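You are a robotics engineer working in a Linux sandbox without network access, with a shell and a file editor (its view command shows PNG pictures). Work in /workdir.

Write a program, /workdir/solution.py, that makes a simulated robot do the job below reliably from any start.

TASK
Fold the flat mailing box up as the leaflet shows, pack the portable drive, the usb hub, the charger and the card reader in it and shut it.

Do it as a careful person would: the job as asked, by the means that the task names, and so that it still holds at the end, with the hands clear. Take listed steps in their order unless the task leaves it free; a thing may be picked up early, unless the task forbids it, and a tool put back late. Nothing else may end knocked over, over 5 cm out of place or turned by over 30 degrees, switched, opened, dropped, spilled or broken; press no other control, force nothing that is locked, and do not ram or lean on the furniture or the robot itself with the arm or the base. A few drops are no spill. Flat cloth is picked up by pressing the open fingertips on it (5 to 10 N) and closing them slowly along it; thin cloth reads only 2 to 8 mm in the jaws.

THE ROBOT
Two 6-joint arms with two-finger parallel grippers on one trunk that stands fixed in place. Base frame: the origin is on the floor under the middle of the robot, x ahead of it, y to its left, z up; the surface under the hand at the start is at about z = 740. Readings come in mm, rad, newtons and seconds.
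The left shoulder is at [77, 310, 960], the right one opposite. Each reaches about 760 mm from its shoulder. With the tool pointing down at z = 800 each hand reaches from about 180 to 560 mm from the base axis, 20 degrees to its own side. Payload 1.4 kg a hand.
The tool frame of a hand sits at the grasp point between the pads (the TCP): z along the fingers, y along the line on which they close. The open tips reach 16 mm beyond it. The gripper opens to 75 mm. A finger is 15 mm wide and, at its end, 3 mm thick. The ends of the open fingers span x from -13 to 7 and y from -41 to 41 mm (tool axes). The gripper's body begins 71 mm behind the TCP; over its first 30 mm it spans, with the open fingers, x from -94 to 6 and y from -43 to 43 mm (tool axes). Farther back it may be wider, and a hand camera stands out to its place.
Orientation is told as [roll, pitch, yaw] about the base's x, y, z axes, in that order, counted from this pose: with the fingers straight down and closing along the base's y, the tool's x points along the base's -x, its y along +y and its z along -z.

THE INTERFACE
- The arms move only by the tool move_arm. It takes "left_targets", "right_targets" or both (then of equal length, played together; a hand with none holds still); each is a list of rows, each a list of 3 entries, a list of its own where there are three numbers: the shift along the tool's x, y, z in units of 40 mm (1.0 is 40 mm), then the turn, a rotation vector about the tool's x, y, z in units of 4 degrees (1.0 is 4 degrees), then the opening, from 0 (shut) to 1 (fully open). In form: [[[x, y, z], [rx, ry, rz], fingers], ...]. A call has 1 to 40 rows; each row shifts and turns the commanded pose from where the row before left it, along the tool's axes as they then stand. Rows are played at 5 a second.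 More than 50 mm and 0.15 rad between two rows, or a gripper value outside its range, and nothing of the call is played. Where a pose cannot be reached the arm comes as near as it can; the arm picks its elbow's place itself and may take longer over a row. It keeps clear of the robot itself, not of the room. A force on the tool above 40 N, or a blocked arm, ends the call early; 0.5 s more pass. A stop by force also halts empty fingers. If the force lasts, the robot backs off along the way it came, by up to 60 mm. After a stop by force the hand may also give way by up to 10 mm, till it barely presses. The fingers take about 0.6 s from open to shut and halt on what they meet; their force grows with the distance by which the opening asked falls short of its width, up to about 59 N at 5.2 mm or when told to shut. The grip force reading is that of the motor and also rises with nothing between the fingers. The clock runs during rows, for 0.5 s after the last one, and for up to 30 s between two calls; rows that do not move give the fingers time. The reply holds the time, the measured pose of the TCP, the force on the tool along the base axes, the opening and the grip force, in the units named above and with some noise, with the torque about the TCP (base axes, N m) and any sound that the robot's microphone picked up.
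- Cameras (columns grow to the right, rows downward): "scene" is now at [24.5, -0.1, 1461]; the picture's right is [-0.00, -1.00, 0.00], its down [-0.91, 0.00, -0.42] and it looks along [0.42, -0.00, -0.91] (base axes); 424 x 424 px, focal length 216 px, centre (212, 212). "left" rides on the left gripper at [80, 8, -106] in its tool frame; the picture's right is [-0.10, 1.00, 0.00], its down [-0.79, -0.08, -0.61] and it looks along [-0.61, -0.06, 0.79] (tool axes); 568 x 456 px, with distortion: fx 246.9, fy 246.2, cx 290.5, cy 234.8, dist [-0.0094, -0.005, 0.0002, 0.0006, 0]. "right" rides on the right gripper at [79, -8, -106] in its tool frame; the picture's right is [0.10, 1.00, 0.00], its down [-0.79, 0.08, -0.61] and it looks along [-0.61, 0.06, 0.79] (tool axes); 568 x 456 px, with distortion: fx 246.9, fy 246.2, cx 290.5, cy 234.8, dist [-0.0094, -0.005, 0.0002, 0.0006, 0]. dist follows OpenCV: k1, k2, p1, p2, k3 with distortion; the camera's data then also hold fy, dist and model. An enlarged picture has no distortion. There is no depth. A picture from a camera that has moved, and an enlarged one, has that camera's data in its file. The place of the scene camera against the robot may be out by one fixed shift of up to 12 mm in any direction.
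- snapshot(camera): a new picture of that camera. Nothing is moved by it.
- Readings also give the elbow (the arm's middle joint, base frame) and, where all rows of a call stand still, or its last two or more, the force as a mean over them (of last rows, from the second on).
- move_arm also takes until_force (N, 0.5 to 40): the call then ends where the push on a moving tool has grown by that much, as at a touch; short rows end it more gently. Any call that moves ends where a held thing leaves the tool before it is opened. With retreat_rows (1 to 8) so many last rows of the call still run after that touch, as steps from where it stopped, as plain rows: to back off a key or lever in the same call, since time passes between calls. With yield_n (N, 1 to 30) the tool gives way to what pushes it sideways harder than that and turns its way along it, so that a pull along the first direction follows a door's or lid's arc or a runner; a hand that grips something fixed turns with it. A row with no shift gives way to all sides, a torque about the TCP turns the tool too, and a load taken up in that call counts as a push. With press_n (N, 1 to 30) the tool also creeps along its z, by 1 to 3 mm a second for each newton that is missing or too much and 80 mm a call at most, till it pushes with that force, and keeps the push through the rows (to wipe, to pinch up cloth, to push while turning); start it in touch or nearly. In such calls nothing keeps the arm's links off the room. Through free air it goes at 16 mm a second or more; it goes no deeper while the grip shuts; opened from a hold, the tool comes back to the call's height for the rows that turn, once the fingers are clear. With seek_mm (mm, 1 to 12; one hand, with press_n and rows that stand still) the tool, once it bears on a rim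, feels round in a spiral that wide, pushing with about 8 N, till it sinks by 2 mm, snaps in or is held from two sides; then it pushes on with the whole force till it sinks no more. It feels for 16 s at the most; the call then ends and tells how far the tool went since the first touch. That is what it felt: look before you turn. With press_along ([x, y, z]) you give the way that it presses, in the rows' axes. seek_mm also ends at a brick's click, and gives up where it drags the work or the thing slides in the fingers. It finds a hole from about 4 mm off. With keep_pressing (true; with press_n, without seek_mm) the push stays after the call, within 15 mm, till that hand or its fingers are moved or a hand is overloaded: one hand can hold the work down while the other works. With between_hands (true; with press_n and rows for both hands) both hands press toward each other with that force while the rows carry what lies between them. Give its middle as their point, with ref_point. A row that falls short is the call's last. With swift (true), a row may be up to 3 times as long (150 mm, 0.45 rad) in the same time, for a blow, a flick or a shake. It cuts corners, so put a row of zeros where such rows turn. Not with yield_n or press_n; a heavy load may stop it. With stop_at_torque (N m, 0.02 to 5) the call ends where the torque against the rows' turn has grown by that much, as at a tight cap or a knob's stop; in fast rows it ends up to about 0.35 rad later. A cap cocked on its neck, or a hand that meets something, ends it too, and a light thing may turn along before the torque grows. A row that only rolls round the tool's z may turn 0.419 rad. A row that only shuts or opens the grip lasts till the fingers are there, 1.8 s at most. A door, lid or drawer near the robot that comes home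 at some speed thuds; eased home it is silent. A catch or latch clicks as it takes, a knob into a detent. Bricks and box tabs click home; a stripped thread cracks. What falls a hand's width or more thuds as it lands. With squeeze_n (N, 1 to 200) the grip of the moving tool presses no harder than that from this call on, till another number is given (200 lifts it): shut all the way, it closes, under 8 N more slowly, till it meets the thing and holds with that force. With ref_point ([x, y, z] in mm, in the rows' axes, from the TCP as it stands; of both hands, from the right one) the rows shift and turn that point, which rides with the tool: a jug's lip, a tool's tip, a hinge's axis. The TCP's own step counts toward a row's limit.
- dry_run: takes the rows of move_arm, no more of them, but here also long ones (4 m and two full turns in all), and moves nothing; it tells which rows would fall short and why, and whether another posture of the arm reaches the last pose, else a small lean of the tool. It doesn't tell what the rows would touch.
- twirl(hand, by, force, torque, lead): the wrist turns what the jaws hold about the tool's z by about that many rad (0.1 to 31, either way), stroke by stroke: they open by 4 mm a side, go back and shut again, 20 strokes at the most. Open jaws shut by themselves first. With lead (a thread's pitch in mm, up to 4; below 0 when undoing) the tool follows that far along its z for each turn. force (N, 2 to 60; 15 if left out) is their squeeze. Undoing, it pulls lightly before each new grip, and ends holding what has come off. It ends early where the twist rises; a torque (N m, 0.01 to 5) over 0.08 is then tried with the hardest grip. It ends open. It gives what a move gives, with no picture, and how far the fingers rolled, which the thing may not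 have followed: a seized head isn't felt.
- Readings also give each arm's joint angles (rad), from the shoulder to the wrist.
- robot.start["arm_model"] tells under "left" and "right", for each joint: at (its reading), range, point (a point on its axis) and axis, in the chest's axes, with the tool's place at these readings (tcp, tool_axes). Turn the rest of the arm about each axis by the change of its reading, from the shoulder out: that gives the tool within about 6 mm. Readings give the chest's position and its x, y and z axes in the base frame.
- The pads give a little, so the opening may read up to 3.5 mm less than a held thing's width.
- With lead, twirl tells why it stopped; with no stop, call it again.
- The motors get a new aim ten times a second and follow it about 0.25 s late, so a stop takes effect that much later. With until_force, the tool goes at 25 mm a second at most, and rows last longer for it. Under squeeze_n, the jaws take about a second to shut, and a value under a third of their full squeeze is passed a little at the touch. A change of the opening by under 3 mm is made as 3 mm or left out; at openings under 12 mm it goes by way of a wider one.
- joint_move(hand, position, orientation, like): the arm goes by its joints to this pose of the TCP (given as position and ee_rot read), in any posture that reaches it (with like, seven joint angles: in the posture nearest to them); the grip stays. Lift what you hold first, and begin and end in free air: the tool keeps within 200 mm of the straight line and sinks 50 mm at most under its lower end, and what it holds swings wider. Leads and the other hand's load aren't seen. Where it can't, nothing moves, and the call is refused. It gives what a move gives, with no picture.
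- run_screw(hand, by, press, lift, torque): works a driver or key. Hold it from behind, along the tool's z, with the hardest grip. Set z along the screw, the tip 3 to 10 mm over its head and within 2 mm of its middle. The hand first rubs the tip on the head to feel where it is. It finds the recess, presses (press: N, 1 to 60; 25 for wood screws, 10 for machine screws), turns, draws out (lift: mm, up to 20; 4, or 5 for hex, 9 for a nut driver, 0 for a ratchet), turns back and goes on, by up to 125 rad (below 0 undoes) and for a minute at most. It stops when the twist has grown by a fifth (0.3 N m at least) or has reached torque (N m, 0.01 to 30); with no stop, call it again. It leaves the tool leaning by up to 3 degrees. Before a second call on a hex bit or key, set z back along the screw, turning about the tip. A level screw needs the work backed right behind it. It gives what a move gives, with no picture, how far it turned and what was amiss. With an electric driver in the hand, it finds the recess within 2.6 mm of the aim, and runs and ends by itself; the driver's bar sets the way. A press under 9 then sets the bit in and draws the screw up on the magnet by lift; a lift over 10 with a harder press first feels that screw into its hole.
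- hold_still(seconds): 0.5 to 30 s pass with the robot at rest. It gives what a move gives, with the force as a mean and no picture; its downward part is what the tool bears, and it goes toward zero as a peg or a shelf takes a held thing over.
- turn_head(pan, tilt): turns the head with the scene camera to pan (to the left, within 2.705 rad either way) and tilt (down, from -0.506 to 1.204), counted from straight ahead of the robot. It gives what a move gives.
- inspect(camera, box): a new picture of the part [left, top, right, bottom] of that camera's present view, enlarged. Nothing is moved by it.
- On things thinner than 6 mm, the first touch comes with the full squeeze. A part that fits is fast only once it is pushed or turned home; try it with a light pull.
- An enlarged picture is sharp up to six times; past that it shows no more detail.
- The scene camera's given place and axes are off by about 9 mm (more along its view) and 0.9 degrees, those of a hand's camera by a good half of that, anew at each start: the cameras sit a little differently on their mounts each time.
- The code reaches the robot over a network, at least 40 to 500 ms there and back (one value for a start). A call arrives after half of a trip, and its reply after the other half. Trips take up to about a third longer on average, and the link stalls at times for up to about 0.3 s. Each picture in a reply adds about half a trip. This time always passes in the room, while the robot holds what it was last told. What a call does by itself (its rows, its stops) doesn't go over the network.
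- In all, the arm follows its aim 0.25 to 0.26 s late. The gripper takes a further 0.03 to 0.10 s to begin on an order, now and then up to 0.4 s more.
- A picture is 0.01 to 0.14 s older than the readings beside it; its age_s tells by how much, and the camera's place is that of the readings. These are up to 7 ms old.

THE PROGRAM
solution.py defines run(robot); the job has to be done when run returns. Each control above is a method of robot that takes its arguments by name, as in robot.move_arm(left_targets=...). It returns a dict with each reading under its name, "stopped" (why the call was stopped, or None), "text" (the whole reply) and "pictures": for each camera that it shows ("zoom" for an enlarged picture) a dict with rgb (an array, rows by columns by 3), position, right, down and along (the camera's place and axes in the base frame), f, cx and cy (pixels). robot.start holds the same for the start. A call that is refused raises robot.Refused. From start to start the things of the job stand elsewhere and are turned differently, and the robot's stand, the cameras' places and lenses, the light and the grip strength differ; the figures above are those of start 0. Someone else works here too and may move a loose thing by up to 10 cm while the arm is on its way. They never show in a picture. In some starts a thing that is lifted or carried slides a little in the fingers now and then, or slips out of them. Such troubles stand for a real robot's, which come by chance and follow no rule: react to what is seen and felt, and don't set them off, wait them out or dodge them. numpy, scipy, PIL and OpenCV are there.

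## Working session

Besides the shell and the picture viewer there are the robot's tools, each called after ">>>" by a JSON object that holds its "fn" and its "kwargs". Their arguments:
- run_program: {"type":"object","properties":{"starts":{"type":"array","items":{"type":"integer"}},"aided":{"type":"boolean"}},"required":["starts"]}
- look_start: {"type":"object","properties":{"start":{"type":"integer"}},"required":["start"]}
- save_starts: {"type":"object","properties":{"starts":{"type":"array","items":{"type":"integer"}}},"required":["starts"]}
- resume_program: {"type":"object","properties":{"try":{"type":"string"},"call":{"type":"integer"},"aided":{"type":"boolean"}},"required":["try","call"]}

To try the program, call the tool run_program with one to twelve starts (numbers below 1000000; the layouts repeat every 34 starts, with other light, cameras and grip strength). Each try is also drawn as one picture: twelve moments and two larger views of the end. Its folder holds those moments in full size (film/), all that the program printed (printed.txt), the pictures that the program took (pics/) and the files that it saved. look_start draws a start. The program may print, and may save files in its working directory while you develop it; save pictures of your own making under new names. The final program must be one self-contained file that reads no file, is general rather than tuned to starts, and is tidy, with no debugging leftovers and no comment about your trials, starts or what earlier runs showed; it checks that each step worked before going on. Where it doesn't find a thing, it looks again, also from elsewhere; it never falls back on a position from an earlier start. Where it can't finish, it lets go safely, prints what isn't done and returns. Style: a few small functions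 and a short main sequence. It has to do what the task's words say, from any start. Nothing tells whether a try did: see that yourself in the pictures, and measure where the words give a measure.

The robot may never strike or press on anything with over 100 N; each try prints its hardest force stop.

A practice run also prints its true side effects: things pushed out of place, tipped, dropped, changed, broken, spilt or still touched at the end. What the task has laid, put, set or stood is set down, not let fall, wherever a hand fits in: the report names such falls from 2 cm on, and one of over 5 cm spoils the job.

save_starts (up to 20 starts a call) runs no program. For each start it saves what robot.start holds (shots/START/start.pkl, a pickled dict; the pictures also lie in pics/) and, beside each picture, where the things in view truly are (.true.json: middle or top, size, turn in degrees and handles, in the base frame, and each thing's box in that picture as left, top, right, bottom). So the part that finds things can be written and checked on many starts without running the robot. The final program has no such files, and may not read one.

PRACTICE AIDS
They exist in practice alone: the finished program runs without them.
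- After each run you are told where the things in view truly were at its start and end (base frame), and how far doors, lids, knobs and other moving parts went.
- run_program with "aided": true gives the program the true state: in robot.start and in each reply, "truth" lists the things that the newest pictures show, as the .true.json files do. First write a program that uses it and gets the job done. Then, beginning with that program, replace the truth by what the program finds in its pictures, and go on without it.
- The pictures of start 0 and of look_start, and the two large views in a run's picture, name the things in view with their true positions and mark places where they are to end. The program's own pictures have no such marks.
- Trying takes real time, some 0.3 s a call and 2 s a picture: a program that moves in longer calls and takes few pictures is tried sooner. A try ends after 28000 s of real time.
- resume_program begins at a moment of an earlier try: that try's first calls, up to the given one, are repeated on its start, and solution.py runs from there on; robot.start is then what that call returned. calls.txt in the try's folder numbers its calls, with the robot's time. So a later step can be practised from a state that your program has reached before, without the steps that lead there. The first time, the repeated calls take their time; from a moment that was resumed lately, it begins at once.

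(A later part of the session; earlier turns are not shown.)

```bash
cd /workdir && cat src/a_*.py src/b_*.py src/c_*.py
```

```text
"""Fold the flat mailing box as the leaflet shows, pack the four devices in it and shut it.

Lengths are in mm, forces in N and angles in degrees (joint angles in rad). The box frame has its
origin on the table under the middle of the base panel, u towards the lid, v to the left and z up.
A hand, and the side of the box that it works on, is named by the sign of v.
"""
import itertools
from contextlib import suppress
from dataclasses import dataclass, field, replace
from functools import cached_property, lru_cache

import cv2
import numpy as np
from scipy.ndimage import convolve1d, map_coordinates, maximum_filter1d, minimum_filter1d
from scipy.optimize import least_squares
from scipy.spatial import cKDTree
from scipy.spatial.transform import Rotation

LEFT, RIGHT = 1, -1
HANDS = {LEFT: 'left', RIGHT: 'right'}
TABLE = 740.0
CARD = 2.6
U, V, UP = np.eye(3)
DOWN = np.diag([-1.0, 1.0, -1.0])
TIP = np.array([0.0, 0.0, 16.0])
NO_FORCE = np.zeros(3)


class Trouble(Exception):
    """A step did not go as planned; the hands let go and the robot looks again."""


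class GiveUp(Exception):
    """A step cannot be done; the message names it."""


# ------------------------------------------------------------------------------------ geometry

def vec(*values):
    return np.array(values, float)


def norm(x):
    return float(np.linalg.norm(x))


def cos_sin(angle):
    return np.cos(np.radians(angle)), np.sin(np.radians(angle))


def rot(axis, angle=1.0):
    """Rotation by the rotation vector axis * angle."""
    return cv2.Rodrigues(np.radians(np.asarray(axis, float) * angle))[0]


def turn_between(first, second):
    """Rotation vector from one set of axes to another, told in the first."""
    return np.degrees(Rotation.from_matrix(first.T @ second).as_rotvec())


def frame(place):
    """Origin and axes of a thing that stands on the table at (x, y, yaw)."""
    return vec(place[0], place[1], TABLE), rot(UP, place[2])


def placed(place, points):
    origin, axes = frame(place)
    return origin + np.asarray(points, float) @ axes.T


def seen_from(place, points):
    origin, axes = frame(place)
    return (points - origin) @ axes


def tool(lean=0, pitch=0, yaw=0):
    """Axes of a hand that points down, its wrist leant towards +v and pitched towards +u."""
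    return rot(U, -lean) @ rot(UP, yaw) @ rot(V, pitch) @ DOWN


def climb(score, start, steps, halvings):
    """Maximise a score one number at a time, with steps that shrink."""
    best, top = np.array(start, float), score(start)
    for scale in 0.5 ** np.arange(halvings + 1):
        for _ in range(8):
            before = top
            for step in np.r_[np.diag(steps), -np.diag(steps)] * scale:
                while (value := score(best + step)) > top:
                    best, top = best + step, value
            if top == before:
                break
    return best, top


@dataclass
class Aim:
    """Where the point `at` of a hand is to be, with what axes, opening and force on the work."""
    p: np.ndarray
    R: np.ndarray
    g: float = 0.0
    F: np.ndarray = field(default_factory=NO_FORCE.copy)
    at: np.ndarray = field(default_factory=TIP.copy)

    def __post_init__(self):
        self.p, self.F, self.at = vec(*self.p), vec(*self.F), vec(*self.at)

    def but(self, **changes):
        if 'at' in changes and 'p' not in changes:
            changes['p'] = self.p + self.R @ (vec(*changes['at']) - self.at)
        return replace(self, **changes)

    def shifted(self, shift):
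        return self.but(p=self.p + shift)

    def out_of(self, place):
        """The same aim in the base frame, if it is told in the frame of a place."""
        axes = frame(place)[1]
        return self.but(p=placed(place, self.p), R=axes @ self.R, F=axes @ self.F)

    def into(self, place):
        axes = frame(place)[1]
        return self.but(p=seen_from(place, self.p), R=axes.T @ self.R, F=axes.T @ self.F)


def interpolate(start, goals, step=30, turn=6, force_step=2.5):
    """Aims in small steps through goals; a goal is an aim, a dict of changes or a point."""
    way = [start]
    for goal in goals:
        if not isinstance(goal, Aim):
            goal = way[-1].but(**goal) if isinstance(goal, dict) else way[-1].but(p=goal)
        last = way[-1].but(at=goal.at)
        shift, spin, more = goal.p - last.p, turn_between(last.R, goal.R), goal.F - last.F
        size = max(norm(shift) / step, norm(spin) / turn, norm(more) / force_step)
        count = max(1, int(np.ceil(size - 1e-6)))
        way += [goal.but(p=last.p + shift * k, R=last.R @ rot(spin, k), F=last.F + more * k)
                for k in np.arange(1, count + 1) / count]
    return way[1:]


# ------------------------------------------------------------------------------------ the arms

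LOW = vec(-2.5, -1.536, 0.45, -1.536, -1.536, -2.059)
HIGH = vec(2.5, 2.059, 3.054, 1.536, 1.536, 2.059)
STIFFNESS = vec(80, 80, 80, 10, 10, 10) * 1000
FRICTION = np.radians([0.25, 0.7, 0.5, 0.35, 0.35, 0.3])
LINKS = (((20, 0, 0), V, 0), ((0, 0, 264), V, -90), ((245, 0, 60), V, -90),
         ((0, 0, -74), U, 0), ((0, 0, 0), UP, 0))
WRIST = vec(-44, 0, -166.3)
SHOULDER_PLATE = (163, 843)
# Likely size of an arm's errors: joint zeros, base shift and turn, camera shift and turn, sag.
ERROR_SIZE = np.r_[2, 2, 2, 6, 6, 6, 30, 30, 30, 1, 1, 1, 5, 5, 6, 0.8, 0.8, 0.8,
                   0.01, 0.15, 0.3, 1, 1, 1]


@lru_cache(maxsize=64)
def hand_balls(opening):
    """Balls (x, y, z, radius in tool axes) that outline the fingers, their body and the camera."""
    finger = [(x, opening / 2 + 1.5 + 0.1 * back, 15 - back, 2.5 + 0.1 * back)
              for back in range(0, 81, 10) for x in np.linspace(4, -5 - back, 2 + back // 15)]
    body = [(x, y, -80, 9) for x in np.linspace(-86, -2, 6) for y in (7, 22, 37)]
    half = np.array(finger + body)
    return np.r_[half, half * [1, -1, 1, 1], [(82, 0, -108, 25), (45, 0, -130, 12)]]


class Arm:
    """Kinematics of one arm, the errors of its readings, and what it was last told."""

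    def __init__(self, side, start):
        self.side, self.name = side, HANDS[side]
        self.base = vec(*start['chest position']) + vec(60, 300 * side, 0)
        self.errors = np.zeros(len(ERROR_SIZE))
        self.mount = View(start['pictures'][self.name]).pose_in(*self.read(start))
        self.take_up(start, start[self.name + '_opening'])

    def read(self, reply):
        axes = Rotation.from_euler('xyz', reply[self.name + '_ee_rot']).as_matrix() @ DOWN
        return vec(*reply[self.name + '_position']), axes

    def take_up(self, reply, opening):
        """Go on from the measured pose."""
        self.told = (*self.read(reply), min(opening, 75))
        self.rest_at(self.joints(*self.read(reply)))

    def rest_at(self, joints):
        p, axes = self.true_pose(joints)
        self.aim = Aim(p + axes @ TIP, axes, self.told[2])
        self.last, self.drag = joints, np.zeros(6)

    def chain(self, joints):
        """Tool place, tool axes, joint points and joint axes."""
        p, turned = self.base, rot(UP, np.degrees(joints[0]))
        points, axes = [p], [UP]
        for (offset, axis, zero), angle in zip(LINKS, np.degrees(joints[1:])):
            p = p + turned @ offset
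            points.append(p)
            axes.append(turned @ axis)
            turned = turned @ rot(axis, angle + zero)
        return p + turned @ WRIST, turned @ DOWN, np.array(points), np.array(axes)

    def joints(self, p, axes):
        """Joint angles for a tool pose; beyond reach the elbow comes out past its end."""
        wrist = p - axes @ DOWN @ WRIST - self.base
        swing = np.arctan2(wrist[1], wrist[0])
        hand = rot(UP, -np.degrees(swing)) @ axes @ DOWN
        pitch = np.arctan2(hand[0, 2], hand[2, 2])
        x, z = np.hypot(*wrist[:2]) - 20 + 74 * np.sin(pitch), wrist[2] + 74 * np.cos(pitch)
        upper, fore = 264, np.hypot(245, 60)
        bend = np.arccos(np.clip((x * x + z * z - upper ** 2 - fore ** 2) / (2 * upper * fore), -1, 1))
        lift = np.arctan2(x, z) - np.arctan2(fore * np.sin(bend), upper + fore * np.cos(bend))
        elbow = bend + np.arctan2(60, 245)
        return vec(swing, lift, elbow, pitch - lift - elbow + np.pi,
                   np.arcsin(np.clip(-hand[1, 2], -1, 1)), np.arctan2(hand[1, 0], hand[1, 1]))

    def load(self, joints):
        """Gravity's torque on each joint (N m), less its usual value."""
        p, hand, points, axes = self.chain(joints)
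        middles = [*(points[1:4] + points[2:5]) / 2, points[4] + 10 * hand[:, 2],
                   p + hand @ vec(-30, 0, -95)]
        levers = np.array(middles)[:, None] - points
        torques = (axes[:, 0] * levers[..., 1] - axes[:, 1] * levers[..., 0]) * np.tri(5, 6, 1)
        return -9.81e-3 * vec(1.4, 1.0, 0.45, 0.4, 0.75) @ torques - vec(0, 10, 5, 0, 0, 0)

    def true_pose(self, joints, errors=None, load=None):
        """Where the tool really is when the motors read these angles."""
        errors = self.errors if errors is None else errors
        load = self.load(joints) if load is None else load
        p, axes = self.chain(joints + np.radians(errors[:6] + errors[18:] * load))[:2]
        middle, skew = vec(400, 0, TABLE), rot(errors[9:12])
        return middle + skew @ (p - middle) + errors[6:9], skew @ axes

    def true_mount(self, errors=None):
        errors = self.errors if errors is None else errors
        return self.mount[0] + errors[12:15], rot(errors[15:18]) @ self.mount[1]

    def true_camera(self, joints, errors=None, load=None):
        (p, axes), (at, looks) = self.true_pose(joints, errors, load), self.true_mount(errors)
        return p + axes @ at, axes @ looks

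    def solve(self, aim):
        """Motor angles that put the hand at an aim, and how far beyond them its force lies."""
        middle, skew = vec(400, 0, TABLE), rot(self.errors[9:12])
        p = middle + skew.T @ (aim.p - aim.R @ aim.at - middle - self.errors[6:9])
        true = self.joints(p, skew.T @ aim.R)
        joints = true - np.radians(self.errors[:6] + self.errors[18:] * self.load(true))
        p, hand, points, axes = self.chain(joints)
        give = np.cross(axes, p + hand @ aim.at - points) @ aim.F / STIFFNESS
        room = min(np.min([joints - LOW, HIGH - joints, joints + give - LOW, HIGH - joints - give]),
                   true[2] - LOW[2])
        return joints, give, room

    def can(self, aim, spare=0.06, gap=0):
        """Whether the joints reach an aim with the hand a gap clear of the robot's shoulder plate."""
        joints, give, room = self.solve(aim)
        if room < spare:
            return False
        (p, axes), balls = self.chain(joints + give)[:2], hand_balls(aim.g)
        x, _, z = (p + balls[:, :3] @ axes.T).T - balls[:, 3] - gap
        return not np.any((x < SHOULDER_PLATE[0]) & (z < SHOULDER_PLATE[1]))

    def commands(self, way):
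        """Poses to tell for a row of aims, making up for the joints' softness and friction."""
        solved = [self.solve(aim) for aim in way]
        if min(room for _, _, room in solved) < 0.02:
            raise Trouble(f'the {self.name} hand cannot reach')
        poses = []
        for aim, (joints, give, _) in zip(way, solved):
            self.drag = np.clip(self.drag + 4 * (joints - self.last), -FRICTION, FRICTION)
            self.last, self.aim = joints, aim
            poses.append((*self.chain(joints + give + self.drag)[:2], aim.g))
        return poses

    def swing(self, joints, opening):
        """Poses to tell for going straight by the joints."""
        start = self.joints(*self.told[:2])
        travel = norm(self.chain(joints)[0] - self.told[0])
        count = int(max(np.abs(joints - start).max() / 0.08, travel / 38)) + 1
        return [(*self.chain(start + (joints - start) * (k + 1) / count)[:2], opening)
                for k in range(count)]

    def rows(self, poses, step=48, turn=8.4):
        """Rows of move_arm through poses, each with the pose that it ends in."""
        rows, (p, axes, _) = [], self.told
        for goal, goal_axes, opening in poses:
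            for aim in interpolate(Aim(p, axes), [Aim(goal, goal_axes)], step, turn):
                row = [(axes.T @ (aim.p - p) / 40).tolist(), (turn_between(axes, aim.R) / 4).tolist(),
                       float(np.clip(opening / 75, 0, 1))]
                p, axes = aim.p, aim.R
                rows.append((row, (p, axes, opening)))
        return rows


# ------------------------------------------------------------------------------------ pictures

CARD_HUE = 0.105


class View:
    """A picture, its camera, and its colours as log(red/green), log(blue/green), log(light)."""

    def __init__(self, picture):
        self.picture = picture
        left, _, right = np.linalg.svd(vec(picture['right'], picture['down'], picture['along']).T)
        self.camera = vec(*picture['position']), left @ right
        rgb = cv2.GaussianBlur(picture['rgb'].astype(np.float32), (0, 0), 0.8) + 1
        self.light = rgb.mean(2)
        self.colour = np.log(np.dstack([rgb[..., 0] / rgb[..., 1], rgb[..., 2] / rgb[..., 1], self.light]))

    def pose_in(self, p, axes):
        return axes.T @ (self.camera[0] - p), axes.T @ self.camera[1]

    def project(self, points, camera=None):
        at, axes = camera or self.camera
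        local, picture = (points - at) @ axes, self.picture
        x, y = (local[..., k] / np.maximum(local[..., 2], 1) for k in (0, 1))
        if 'dist' in picture:
            k1, k2, p1, p2, k3 = picture['dist']
            r2 = np.minimum(x * x + y * y, 4)
            bulge = 1 + k1 * r2 + k2 * r2 ** 2 + k3 * r2 ** 3
            x, y = (x * bulge + 2 * p1 * x * y + p2 * (r2 + 2 * x * x),
                    y * bulge + p1 * (r2 + 2 * y * y) + 2 * p2 * x * y)
        return np.stack([picture['cx'] + picture['f'] * x - 0.5,
                         picture['cy'] + picture.get('fy', picture['f']) * y - 0.5], -1)

    @cached_property
    def table_colour(self):
        grid = np.stack(np.meshgrid(np.arange(270, 640, 6), np.arange(-280, 280, 6), [TABLE]), -1)
        pixels = self.project(grid.reshape(-1, 3))
        colours = np.stack([sample(self.colour[..., k], pixels) for k in range(3)], -1)
        if np.isnan(colours).mean() > 0.96:
            colours = self.colour[::6, ::6].reshape(-1, 3)
        colours = colours[colours[:, 2] > np.nanpercentile(colours[:, 2], 95) - 0.8]
        colours = colours[colours[:, 1] < np.percentile(colours[:, 1], 40) + 0.13]
        near = abs(colours[:, 0] - np.percentile(colours[:, 0], 20)) < 0.03
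        return np.median(colours[near], 0).astype(np.float32)

    @cached_property
    def tones(self):
        return self.colour - self.table_colour

    def cover(self, solids, shape, scale=1):
        """Mask of the pixels that convex solids (given by their corners) cover."""
        mask = np.zeros(shape, np.uint8)
        pixels = np.int32(np.round(((self.project(np.concatenate(solids)) + 0.5) * scale - 0.5) * 16))
        for corners in np.split(pixels, np.cumsum([len(solid) for solid in solids])[:-1]):
            cv2.fillConvexPoly(mask, cv2.convexHull(corners), 1, cv2.LINE_8, 4)
        return mask


def sample(image, pixels, outside=np.nan):
    return map_coordinates(image, [pixels[..., 1], pixels[..., 0]], order=1, cval=outside)


def masked_sum(image, mask):
    return cv2.mean(image, mask)[0] * cv2.countNonZero(mask)


def match(likeness, mask, ring=7):
    """How well a mask fits a map of likeness (1 for, -1 against), near its rim: 1 at best."""
    disc = np.ones((2 * ring + 1,) * 2, np.uint8)
    inner, outer = mask - cv2.erode(mask, disc), cv2.dilate(mask, disc) - mask
    return (cv2.mean(likeness, inner)[0] - cv2.mean(likeness, outer)[0]) / 2


CELL = 4
GRID = np.stack(np.meshgrid(np.arange(0, 950, CELL), np.arange(-550, 550, CELL), [TABLE], indexing='ij'), -1)[:, :, 0]


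def from_above(view, image, height=0, outside=-1):
    """An image of a view, laid out on the grid of the table."""
    return np.float32(sample(image, view.project(GRID + height * UP), outside))


def grid_mask(outline, origin=GRID[0, 0], shape=GRID.shape[:2]):
    corners = np.round((outline[:, :2] - origin[:2])[:, ::-1] / CELL * 16)
    return cv2.fillPoly(np.zeros(shape, np.uint8), [np.int32(corners)], 1, shift=4)


def stamp(outline, yaw):
    """Mask of a turned outline, with its origin in the middle."""
    half = int(np.linalg.norm(outline, axis=1).max() / CELL) + 7
    return grid_mask(outline @ rot(UP, yaw)[:2, :2].T, -CELL * vec(half, half), (2 * half + 1,) * 2)


def search_table(likeness, outline, yaws):
    """Yield the places on the grid where an outline fits a map of likeness, the best first."""
    scores, disc = [], np.ones((9, 9), np.uint8)
    for yaw in yaws:
        mask = stamp(outline, yaw)
        inner, outer = mask - cv2.erode(mask, disc), cv2.dilate(mask, disc) - mask
        pattern = np.float32((mask / mask.sum() + inner / inner.sum()) / 4 - outer / outer.sum() / 2)
        scores.append(cv2.filter2D(likeness, -1, pattern, borderType=cv2.BORDER_REPLICATE))
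    scores = np.array(scores)
    while True:
        turn, row, column = np.unravel_index(scores.argmax(), scores.shape)
        yield vec(*GRID[row, column, :2], yaws[turn])
        scores[:, np.linalg.norm(GRID - GRID[row, column], axis=-1) < 70] = -1


def card_map(view):
    """1 where a picture shows card, -1 where it shows table, 0 where it shows something else."""
    hue, blue, light = np.moveaxis(view.tones, -1, 0)
    plain = (light > -1.1) & (hue < 0.36) & (hue > -0.2) & ((blue < 0.1) | (light > -0.4) & (hue < 0.04))
    return np.float32(np.clip((hue / CARD_HUE - 0.5) * 3, -1, 1) * plain)


def dark_lines(view):
    """0 to 1: how much a pixel looks like the dark cut edge of corrugated card."""
    light = view.colour[..., 2]
    ridge = cv2.morphologyEx(light, cv2.MORPH_BLACKHAT, np.ones((7, 7), np.uint8))
    return np.clip(cv2.GaussianBlur(ridge, (0, 0), 1.0) / 0.3, 0, 1)


# ------------------------------------------------------------------------------------ the box

def mirrored(half):
    return half + [(u, -v) for u, v in reversed(half)]


def make_panels():
    """Name: (parent, a point of the crease, the way it points when flat, outline)."""
    panels = {
        'base': (None, (0, 0), U, mirrored([(71.6, 101.6), (-71.6, 101.6)])),
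        'front': ('base', (-71.6, 0), -U, mirrored([(-71.6, 102), (-116.6, 102)])),
        'top': ('front', (-116.6, 0), -U, mirrored([(-116.6, 98.5), (-123.3, 98.5)])),
        'inner': ('top', (-123.3, 0), -U, mirrored([(-123.3, 98.5), (-165.5, 96)])),
        'back': ('base', (71.6, 0), U, mirrored([(71.6, 101.5), (117, 101.5)])),
        'lid': ('back', (117, 0), U, mirrored([(117, 98), (251, 98)])),
        'tuck': ('lid', (251, 0), U, mirrored([(251, 92), (289, 82)]))}
    sided = {
        'side': ('base', (0, 101.6), V, [(-68.2, 101.6), (-68.2, 146.7), (68.2, 146.7), (68.2, 101.6)]),
        'front ear': ('side', (-68.2, 0), -U,
                      [(-68.2, 103.5), (-127.5, 103.5), (-127.5, 134), (-108, 145), (-68.2, 145)]),
        'back ear': ('side', (68.2, 0), U, [(68.2, 104), (122, 105), (122, 135), (104, 145), (68.2, 145)]),
        'wing': ('lid', (0, 97), V, [(123, 97), (124, 102), (129.5, 109.5), (139, 118), (152, 127),
                                     (165, 134.5), (231, 134.5), (245, 97)])}
    for side, (name, (parent, point, out, outline)) in itertools.product(HANDS, sided.items()):
        panels[name, side] = ((parent, side) if parent == 'side' else parent, (point[0], side * point[1]),
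                              out * [1, side, 1], [(u, side * v) for u, v in outline])
    return {name: (parent, vec(*point, CARD / 2), np.cross(out, UP),
                   np.array([(u, v, CARD / 2) for u, v in outline]))
            for name, (parent, point, out, outline) in panels.items()}


PANELS = make_panels()
FOLD_LIMITS = dict(front=92, top=95, inner=110, back=92, lid=95, tuck=105)
# The left half of the flat blank's outline.
BLANK = [(289, 0), (289, 82), (251, 91.5), (251, 98), (245, 98), (231, 134.5), (165, 134.5), (152, 127),
         (139, 118), (129.5, 109.5), (124, 102), (123, 98), (122, 105), (122, 135), (104, 145), (69, 145),
         (69, 146.7), (-69, 146.7), (-69, 145), (-108, 145), (-127.5, 134), (-127.5, 103.5), (-118, 102.5),
         (-118, 98.5), (-165, 96), (-165, 0)]
# Corners of the cut edges that show as dark lines on a panel that stands.
CUT_EDGES = {'side': (1, 2), 'front ear': (2, 3, 4), 'back ear': (2, 3, 4), 'wing': (2, 3, 4, 5, 6, 7)}


def blank_outline(place):
    """Points along the flat blank's upper edge, and the outward normals there."""
    points, normals = [], []
    for start, end in zip(np.array(BLANK[:-1]), np.array(BLANK[1:])):
        length = norm(end - start)
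        if length >= 9:
            along = (end - start) / length
            for s, side in itertools.product(np.linspace(2.5, length - 2.5, int(length / 4)), HANDS):
                u, v = start + along * s
                points.append((u, side * v, CARD))
                normals.append((along[1], -side * along[0], 0))
    return placed(place, points), np.array(normals) @ frame(place)[1].T


def along_line(corners, spacing):
    return np.concatenate([np.linspace(a, b, int(norm(b - a) / spacing) + 2)[:-1]
                           for a, b in zip(corners[:-1], corners[1:])])


class Box:
    """Where the box stands and how far each of its creases is folded."""

    def __init__(self, place, folds=None):
        self.place = vec(*place)
        self.folds = dict.fromkeys(PANELS, 0.0) | (folds or {})

    def poses(self):
        """For each panel, the turn and shift that take it from the flat blank to the base frame."""
        poses = {None: frame(self.place)[::-1]}
        for name, (parent, point, axis, _) in PANELS.items():
            turned, shift = poses[parent]
            folded = turned @ rot(axis, self.folds[name])
            poses[name] = folded, shift + (turned - folded) @ point
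        return poses

    def solids(self, poses=None):
        poses, half = poses or self.poses(), UP * CARD / 2
        return [np.r_[outline + half, outline - half] @ poses[name][0].T + poses[name][1]
                for name, (_, _, _, outline) in PANELS.items()]

    def points(self):
        """Points all over the panels."""
        sheets = [along_line(np.r_[solid, solid[:1]][:len(solid) // 2 + 1] * k + (1 - k) * solid.mean(0), 7)
                  for solid in self.solids() for k in np.linspace(0.1, 1, 7)]
        return np.concatenate(sheets)

    def cut_edges(self, view, poses, names):
        """Pixels along those cut edges of the side walls and the panels named that face the camera."""
        pixels = [np.zeros((0, 2))]
        for name, edge in EDGE_POINTS.items():
            turned, shift = poses[name]
            points = edge @ turned.T + shift
            sight = view.camera[0] - points[0]
            if (name in names or name[0] == 'side') and abs(turned[:, 1] @ sight) > 0.6 * norm(sight):
                pixels.append(view.project(points))
        return np.concatenate(pixels)

    def fit(self, view, unknown=(), moved=False):
        """Fit the place, and the folds named unknown, to a picture; tell how well it fits."""
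        cards, lines = cv2.resize(card_map(view), None, fx=2, fy=2), dark_lines(view)
        names = list(unknown)

        def score(numbers):
            if any(angle > FOLD_LIMITS.get(name, 130) for name, angle in zip(names, numbers[3:])):
                return -np.inf
            box = Box(numbers[:3], self.folds | dict(zip(names, numbers[3:])))
            poses = box.poses()
            outline = masked_sum(cards, view.cover(box.solids(poses), cards.shape, 2))
            return outline + 25 * sample(lines, box.cut_edges(view, poses, names), 0).sum()

        def refined(angles):
            steps, halvings = (vec(32, 32, 12), 4) if moved else (vec(8, 8, 3), 2)
            numbers = np.r_[climb(lambda place: score(np.r_[place, angles]), self.place, steps, halvings)[0], angles]
            for k, name in enumerate(names, 3):
                tries = [np.r_[numbers[:k], angle, numbers[k + 1:]] for angle in range(-48 * ('ear' in name[0]), 121, 4)]
                numbers = max([numbers] + tries, key=score)
            return climb(score, numbers, [2, 2, 0.8] + [4] * len(names), 3)[0]

        expected = vec(*(self.folds[name] for name in names))
        sprung_back = [0.55 * expected] * ('lid' in names)
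        numbers = max(map(refined, [expected, *sprung_back]), key=score)
        self.place = numbers[:3]
        self.folds.update(zip(names, numbers[3:]))
        return match(cards, view.cover(self.solids(), cards.shape, 2), 12)


EDGE_POINTS = {(name, side): along_line(PANELS[name, side][3][list(corners)], 3)
               for name, corners in CUT_EDGES.items() for side in HANDS}


# ------------------------------------------------------------------------------------ the devices

def rectangle(length, width):
    return np.array(mirrored([(length / 2, width / 2), (-length / 2, width / 2)]))


@dataclass(frozen=True)
class Device:
    """A thing to pack: its size, its colour against the table's, and its place in the box."""
    name: str
    length: float
    width: float
    height: float
    tone: tuple
    slot: tuple

    def outline(self):
        return rectangle(self.length, self.width)

    def solid(self, place):
        return placed(place, [(*corner, z) for z in (0, self.height) for corner in self.outline()])

    def mask(self, *places):
        """The cells of the table's grid that it covers at a place, or on the straight way between two."""
        corners = np.concatenate([self.solid(place)[:4, :2] for place in places])
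        return grid_mask(cv2.convexHull(np.float32(corners))[:, 0]) > 0

    def points(self, place):
        across = [np.linspace(-size / 2, size / 2, int(size / 6) + 2) for size in (self.length, self.width)]
        return placed(place, np.stack(np.meshgrid(*across, (2, 9, self.height)), -1).reshape(-1, 3))

    def likeness(self, view):
        """1 where a picture has the device's colour and -1 where it has not."""
        tones, tone = (view.tones * (1, 1, 0.6))[..., :len(self.tone)], vec(*self.tone)
        share = tones @ tone / (tone @ tone)
        astray = np.linalg.norm(tones - share[..., None] * tone, axis=-1) / norm(tone)
        likeness = np.clip(6 * (share - 0.45), -1, 1) - np.clip(10 * (astray / np.maximum(share, 1) - 0.2), 0, 2)
        return np.float32(np.maximum(likeness, -1))

    def find(self, view, near=None):
        """Its place in a picture, searched for all over unless it is known nearly, and how well it fits."""
        likeness = self.likeness(view)
        fine = cv2.resize(likeness, None, fx=2, fy=2)

        def mask(place):
            return view.cover([self.solid(place)], fine.shape, 2)

        def fitted(start):
            place = climb(lambda place: masked_sum(fine, mask(place)), start, (4, 4, 6), 3)[0]
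            pixels = view.project(self.solid(place))
            is_whole = np.all((pixels > 5) & (pixels < np.subtract(likeness.shape[::-1], 5)))
            return place, match(fine, mask(place), 10) * (is_whole or near is not None)

        if near is not None:
            return fitted(near)
        likely = search_table(from_above(view, likeness, self.height), self.outline(), range(0, 180, 15))
        return max(map(fitted, itertools.islice(likely, 3)), key=lambda found: found[1])


DEVICES = (Device('portable drive', 84, 54, 17, (-0.08, 0.21, -0.55), (26, 39)),
           Device('usb hub', 86, 32, 18, (0.83, 0.14), (-31, 39)),
           Device('charger', 52, 40, 20, (-0.84, 0.2), (31, -50)),
           Device('card reader', 66, 40, 16, (0.49, -0.53), (-25, -48)))
```

```bash
cd /workdir && cat src/d_*.py src/e_*.py
```

```text
# ------------------------------------------------------------------------------------ the robot

WORLD = vec(0, 0, 0)


class Rig:
    """The robot and the box. Aims are told in the box frame unless another place is given."""

    def __init__(self, robot):
        self.robot, self.reply = robot, robot.start
        self.arms = {side: Arm(side, robot.start) for side in HANDS}
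        self.box = Box(WORLD)
        self.scene = View(robot.start['pictures']['scene'])
        self.scene_fix = np.zeros(3), np.eye(3)
        self.clicks = 0

    def joints(self, side):
        return self.arms[side].joints(*self.arms[side].read(self.reply))

    def opening(self, side):
        return self.reply[HANDS[side] + '_opening']

    def aim(self, side):
        return self.arms[side].aim.into(self.box.place)

    def tip(self, side):
        """Where the aimed point of a hand has got to."""
        p, axes = self.arms[side].true_pose(self.joints(side))
        return seen_from(self.box.place, p + axes @ self.arms[side].aim.at)

    def can(self, side, *aims):
        return all(self.arms[side].can(aim.out_of(self.box.place)) for aim in aims)

    def clears_body(self, side, aims):
        """Whether a way through aims in the base frame is clear of the robot's body; near it, the robot is asked."""
        arm = self.arms[side]
        if all(arm.can(aim, 0, 45) for aim in aims):
            return True
        joints = [sum(arm.solve(aim.shifted(-3 * U))[:2]) for aim in aims]
        poses = arm.swing(joints[0], aims[0].g)[-28:] + [(*arm.chain(j)[:2], aim.g) for j, aim in zip(joints, aims)]
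        rows = [row for row, _ in arm.rows(poses, 900, 180)]
        return 'body' not in self.robot.dry_run(**{arm.name + '_targets': rows})['text']

    def first_reachable(self, side, aims, rise=60):
        for aim in aims:
            way = aim.but(p=aim.p + rise * UP, F=NO_FORCE), aim
            if self.can(side, *way) and self.clears_body(side, [aim.out_of(self.box.place) for aim in way]):
                return aim
        raise Trouble(f'the {HANDS[side]} hand cannot reach')

    def play(self, poses, **options):
        """Move hands through poses; one that has fewer rows waits at its last."""
        rows = {side: self.arms[side].rows(own) for side, own in poses.items()}
        count = max(map(len, rows.values()))
        for own in rows.values():
            (_, _, fingers), end = own[-1]
            own += [([[0, 0, 0], [0, 0, 0], fingers], end)] * (count - len(own))
        for first in range(0, count, 40):
            targets = {}
            for side, own in rows.items():
                targets[HANDS[side] + '_targets'] = [row for row, _ in own[first:first + 40]]
                self.arms[side].told = own[first:first + 40][-1][1]
            self.reply = self.robot.move_arm(**targets, **options)
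            self.clicks += self.reply['text'].count('click')
            halted = [arm for arm in self.arms.values()
                      if self.reply['stopped'] or f'{arm.name} hand out of reach' in self.reply['text']]
            for arm in halted:
                arm.take_up(self.reply, arm.told[2])
            if halted:
                raise Trouble(self.reply['stopped'] or 'a pose was out of reach')

    def move_both(self, goals, step=30, turn=6, force_step=2.5, slack=25, **options):
        """Take each hand through its goals, all in the same time."""
        ways = {side: interpolate(self.aim(side), own, step, turn, force_step) for side, own in goals.items()}
        count = max(map(len, ways.values()))
        ways = {side: [way[(k * len(way) - 1) // count].out_of(self.box.place) for k in range(1, count + 1)]
                for side, way in ways.items()}
        self.play({side: self.arms[side].commands(way) for side, way in ways.items()}, **options)
        for side in goals:
            if norm(self.aim(side).p - self.tip(side)) > slack:
                raise Trouble(f'the {HANDS[side]} hand is not where it should be')

    def move(self, side, *goals, **options):
        self.move_both({side: goals}, **options)

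    def swing_joints(self, goals):
        """Go by the joints, through free air; goals are pairs of joint angles and opening."""
        self.play({side: self.arms[side].swing(*goal) for side, goal in goals.items()})
        for side, (joints, _) in goals.items():
            self.arms[side].rest_at(joints)

    def swing(self, aims):
        solved = {side: self.arms[side].solve(aim.out_of(self.box.place)) for side, aim in aims.items()}
        if min(room for _, _, room in solved.values()) < 0.02:
            raise Trouble('a hand cannot reach')
        self.swing_joints({side: (solved[side][0], aim.g) for side, aim in aims.items()})
        for side, aim in aims.items():
            self.arms[side].aim = aim.out_of(self.box.place)

    def park(self, *sides):
        """Take the hands out of the scene camera's way."""
        goals = {}
        for side in sides or HANDS:
            arm, home = self.arms[side], vec(250, 390 * side, 985)
            if norm(arm.told[0] - home) > 1:
                goals[side] = arm.joints(home, tool(yaw=20 * side)), arm.told[2]
        if goals:
            self.swing_joints(goals)

    def let_go(self):
        """Ease off, open what grips, draw back along the fingers and make the commands known again."""
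        for side, arm in self.arms.items():
            p, axes = arm.read(self.reply)
            width = self.opening(side)
            opening = arm.told[2] if width < 1.5 else 75 if width < 20 else min(75, width + 12)
            back = p - 50 * axes[:, 2]
            way = [(p, axes, opening)] * 4 + [(back, axes, opening), (back + 70 * UP, axes, opening)]
            if p[2] < TABLE + 200:
                with suppress(Trouble):
                    self.play({side: way}, squeeze_n=200)
            with suppress(self.robot.Refused):
                self.reply = self.robot.joint_move(
                    hand=arm.name, position=self.reply[arm.name + '_position'],
                    orientation=self.reply[arm.name + '_ee_rot'], like=self.reply[arm.name + '_joint angles'])
            arm.take_up(self.reply, opening)
        with suppress(Trouble):
            self.park()

    def scene_view(self, points=None):
        """A picture of the scene camera, enlarged to the points if any are given."""
        self.park()
        if points is None:
            view = self.scene = View(self.robot.snapshot(camera='scene')['pictures']['scene'])
        else:
            pixels, size = self.scene.project(points), len(self.scene.light)
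            half = min(np.ptp(pixels, axis=0).max() / 2 + 12, size / 2)
            middle = np.clip((pixels.min(0) + pixels.max(0)) / 2, half, size - half)
            part = [int(x) for x in (*(middle - half), *(middle + half))]
            view = View(self.robot.inspect(camera='scene', box=part)['pictures']['zoom'])
        view.camera = view.camera[0] + self.scene_fix[0], self.scene_fix[1] @ view.camera[1]
        return view

    def hand_view(self, side):
        self.reply = self.robot.hold_still(seconds=0.5)
        view = View(self.robot.snapshot(camera=HANDS[side])['pictures'][HANDS[side]])
        view.camera = self.arms[side].true_camera(self.joints(side))
        return view

    def look(self, *unknown):
        """Find the box again, and the angles of the creases named."""
        for wide in (False, True, False, False):
            before = Box(self.box.place, self.box.folds)
            view = self.scene_view(table_corners() if wide else np.concatenate(self.box.solids()))
            if self.box.fit(view, unknown, wide) < 0.45:
                self.box.place = before.place
                self.box.folds |= before.folds
            elif norm(self.box.place - before.place) < 25:
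                return view
        raise GiveUp('finding the box')


def table_corners():
    return np.array(list(itertools.product((200, 700), (-410, 410), [TABLE])))


def attempt(rig, what, act, unknown=()):
    """Try a step, let go if it goes wrong, and look at the box afterwards."""
    try:
        act()
    except (Trouble, rig.robot.Refused) as trouble:
        print(f'{what}: {trouble}')
        rig.let_go()
    rig.look(*unknown)


# ------------------------------------------------------------------------------------ calibration
# The flat blank is a pattern of known shape. The scene camera and both hand cameras are matched to
# its outline, which ties the arms, the cameras and the table together.

def find_edges(view, pixels, normals, reach):
    """How far along each normal the card ends, and how clear that edge is."""
    steps = np.arange(-reach - 4, reach + 4.01, 0.5)
    lines, across = pixels[:, None] + normals[:, None] * steps[:, None], normals[:, None, ::-1] * [1, -1]
    hue = np.mean([sample(view.colour[..., 0], lines + across * k) for k in (-1.5, 0, 1.5)], 0)
    drop = convolve1d(np.nan_to_num(hue), np.r_[-np.ones(6), 0, np.ones(6)] / 6, axis=1)
    light = sample(view.light, lines, 0)
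    even = minimum_filter1d(light, 15) > np.maximum(0.6 * maximum_filter1d(light, 15), 45)
    drop = np.where(even & (abs(steps) <= reach) & (drop < 0.2), drop, 0)
    best = np.clip(np.argmax(drop * (1 - 0.3 * (steps / reach) ** 2), 1), 1, len(steps) - 2)
    before, peak, after = (drop[np.arange(len(pixels)), best + k] for k in (-1, 0, 1))
    between = np.clip((before - after) / 2 / np.minimum(before - 2 * peak + after, -1e-9), -1, 1)
    return steps[best] + 0.5 * between * ((before > 0) & (after > 0)), peak


@dataclass
class Edges:
    """Points of the blank's outline, the pixels where a view shows them and the edge's normals there."""
    view: View
    points: np.ndarray
    pixels: np.ndarray
    normals: np.ndarray

    def misses(self, camera, points=None):
        shown = self.view.project(self.points if points is None else points, camera)
        return ((shown - self.pixels) * self.normals).sum(1)

    def only(self, keep):
        return Edges(self.view, self.points[keep], self.pixels[keep], self.normals[keep])


def match_blank(view, place, reaches):
    """Move a view's camera till the blank's outline lies on the picture's edges; give those edges."""
    points, outward = blank_outline(place)
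    (at, axes), change = view.camera, np.zeros(6)

    def camera(change):
        return at + change[:3], rot(change[3:], 0.3) @ axes

    for reach in reaches:
        pixels = view.project(points)
        normals = (view.project(points + np.cross(UP, outward)) - pixels)[:, ::-1] * [1, -1]
        normals /= np.linalg.norm(normals, axis=1)[:, None] + 1e-9
        normals *= np.sign(((view.project(points + outward) - pixels) * normals).sum(1))[:, None]
        offsets, clearness = find_edges(view, pixels, normals, reach)
        edges = Edges(view, points, pixels + normals * offsets[:, None], normals).only(clearness > 0.055)
        change = least_squares(lambda x: np.r_[edges.misses(camera(x)), x / 30], change,
                               loss='cauchy', f_scale=max(0.7, reach / 5)).x
        view.camera = camera(change)
    near = abs(edges.misses(view.camera)) < 1.2
    return edges.only(near) if near.sum() > max(90, 0.8 * len(near)) else None


def point_camera(view, place):
    """Turn a view's camera, by up to 13 degrees, till the blank's outline lies near the card's edges."""
    points, outward = (part[::3] for part in blank_outline(place))
    lit = cv2.erode(view.light, np.ones((5, 5))) > 50
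    hue = np.where(lit, cv2.GaussianBlur(view.colour[..., 0], (0, 0), 2), np.nan)

    def score(camera):
        inner, outer = (sample(hue, view.project(points + k * outward, camera)) for k in (-9, 9))
        return np.where(inner - outer < 0.2, np.clip(inner - outer, -0.05, 0.1), 0).sum()

    turns = itertools.product(np.arange(-13, 13.1, 1.3), np.arange(-13, 13.1, 1.3), range(-9, 10, 3))
    view.camera = max(((view.camera[0], view.camera[1] @ rot(turn)) for turn in turns), key=score)


def finger_end(side):
    return vec(6, 38.6 * side, 16)


def find_fingertips(views, mount):
    """The pixels where the open fingers end, in the median of many pictures of their own camera."""
    red = np.float32(np.median([view.picture['rgb'][..., 0] for view in views], 0))
    s, t = np.meshgrid(np.arange(-55, 45, 0.25), np.arange(-40, 40, 0.25), indexing='ij')
    tips = []
    for side in HANDS:
        guess, root = (views[0].project(finger_end(side) + vec(0, 2.2 * side, -24) * k, mount) for k in (0, 1))
        along = (guess - root) / norm(guess - root)
        pixels = guess + s[..., None] * along + t[..., None] * vec(-along[1], along[0])
        patch = sample(cv2.GaussianBlur(red, (0, 0), 0.5), pixels)
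        dark, bright = np.percentile(patch[:40], 15), np.median(patch[-100:])
        labels = cv2.connectedComponents(np.uint8(patch < (dark + bright) / 2))[1]
        finger = labels == np.bincount(labels[0], minlength=2)[1:].argmax() + 1
        end = np.nonzero(finger.sum(1) >= 8)[0].max()
        rows = slice(end - 14, end - 4)
        tips.append(pixels[rows][finger[rows]].mean(0) + along * (s[end, 0] - s[rows][finger[rows]].mean()))
    return np.array(tips)


def fit_arm(arm, sights, tips=None):
    """Find the errors of an arm that explain what its camera saw: the blank, and its own fingertips."""
    view, loads = sights[0][1].view, [arm.load(joints) for joints, _ in sights]

    def misses(errors):
        parts = [errors / ERROR_SIZE]
        for (joints, edges), load in zip(sights, loads):
            parts.append(edges.misses(arm.true_camera(joints, errors, load)) * 4.5 / len(edges.points) ** 0.5)
        if tips is not None:
            ends = view.project(np.array([finger_end(side) for side in HANDS]), arm.true_mount(errors))
            parts.append((ends - tips).ravel() / 0.15)
        return np.concatenate(parts)

    fit = least_squares(misses, arm.errors, x_scale=ERROR_SIZE, max_nfev=12)
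    arm.errors = fit.x
    return np.sqrt(2 * fit.cost / len(sights))


def viewing_poses(arm, place, chance):
    """Joint angles of varied poses over the table from which the hand's camera sees much of the blank."""
    points, poses = blank_outline(place)[0], []
    while len(poses) < 22:
        p = chance.uniform((290, -120, TABLE + 85), (500, 120, TABLE + 140))
        yaw, pitch, roll = chance.uniform((-110, -25, -30), (110, 30, 30))
        axes = tool(0, pitch, yaw - 30 * arm.side) @ rot(U, roll)
        camera = p + axes @ arm.mount[0]
        x, y, z = ((points - camera) @ axes @ arm.mount[1]).T
        in_sight = np.sum((abs(x) < z) & (y < 0.25 * z) & (y > -0.85 * z))
        if (in_sight >= (170 if poses else 220) and camera[0] > 220 and (p + axes @ WRIST)[0] < 560
                and arm.can(Aim(p, axes, 75, at=np.zeros(3)), 0.2)):
            poses.append(arm.joints(p, axes))
    return poses[:1] + sorted(poses[1:], key=lambda joints: joints[5])


def calibrate_arm(rig, side, chance):
    arm, sights = rig.arms[side], []
    arm.errors = np.zeros(len(ERROR_SIZE))
    for joints in viewing_poses(arm, rig.box.place, chance):
        rig.swing_joints({side: (joints, 75)})
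        view = rig.hand_view(side)
        if len(sights) < 2:
            point_camera(view, rig.box.place)
        edges = match_blank(view, rig.box.place, (20, 12, 6, 3))
        if edges:
            sights.append((rig.joints(side), edges))
            if len(sights) < 5:
                fit_arm(arm, sights)
    views = [edges.view for _, edges in sights]
    return len(sights) >= 14 and fit_arm(arm, sights, find_fingertips(views, arm.mount)) < 12


def locate_blank(rig):
    """Find the blank with the scene camera, turning the head if it has to."""
    for pan, tilt in ((0, 1.0), (0, 1.1), (0.2, 1.0), (-0.2, 1.0)):
        rig.robot.turn_head(pan=pan, tilt=tilt)
        view = rig.scene_view()
        place = next(search_table(from_above(view, card_map(view)), np.array(mirrored(BLANK)), range(-60, 61, 2)))
        view, rig.box = rig.scene_view(blank_outline(place)[0]), Box(place)
        at, axes = view.camera
        if rig.box.fit(view) > 0.4 and match_blank(view, rig.box.place, (10, 6, 3)):
            rig.scene_fix = view.camera[0] - at, view.camera[1] @ axes.T
            return
    raise GiveUp('finding the flat box')


def calibrate(rig):
    """Calibrate the scene camera and each arm; an arm is done again if the blank moved meanwhile."""
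    locate_blank(rig)
    rig.look()
    chance = np.random.default_rng(2)
    for side in HANDS:
        for _ in range(3):
            before, good = rig.box.place, calibrate_arm(rig, side, chance)
            rig.look()
            if good and norm(rig.box.place - before) < 2:
                break
        else:
            raise GiveUp(f'calibrating the {HANDS[side]} arm')
    middles = {arm: arm.joints(vec(360, 0, TABLE + 40), DOWN) for arm in rig.arms.values()}
    shift = np.mean([arm.chain(j)[0] - arm.true_pose(j)[0] for arm, j in middles.items()], 0) * [1, 1, 0]
    for arm in rig.arms.values():
        arm.errors[6:9] += shift
    rig.scene_fix = rig.scene_fix[0] + shift, rig.scene_fix[1]
    rig.box.place = rig.box.place + shift
```

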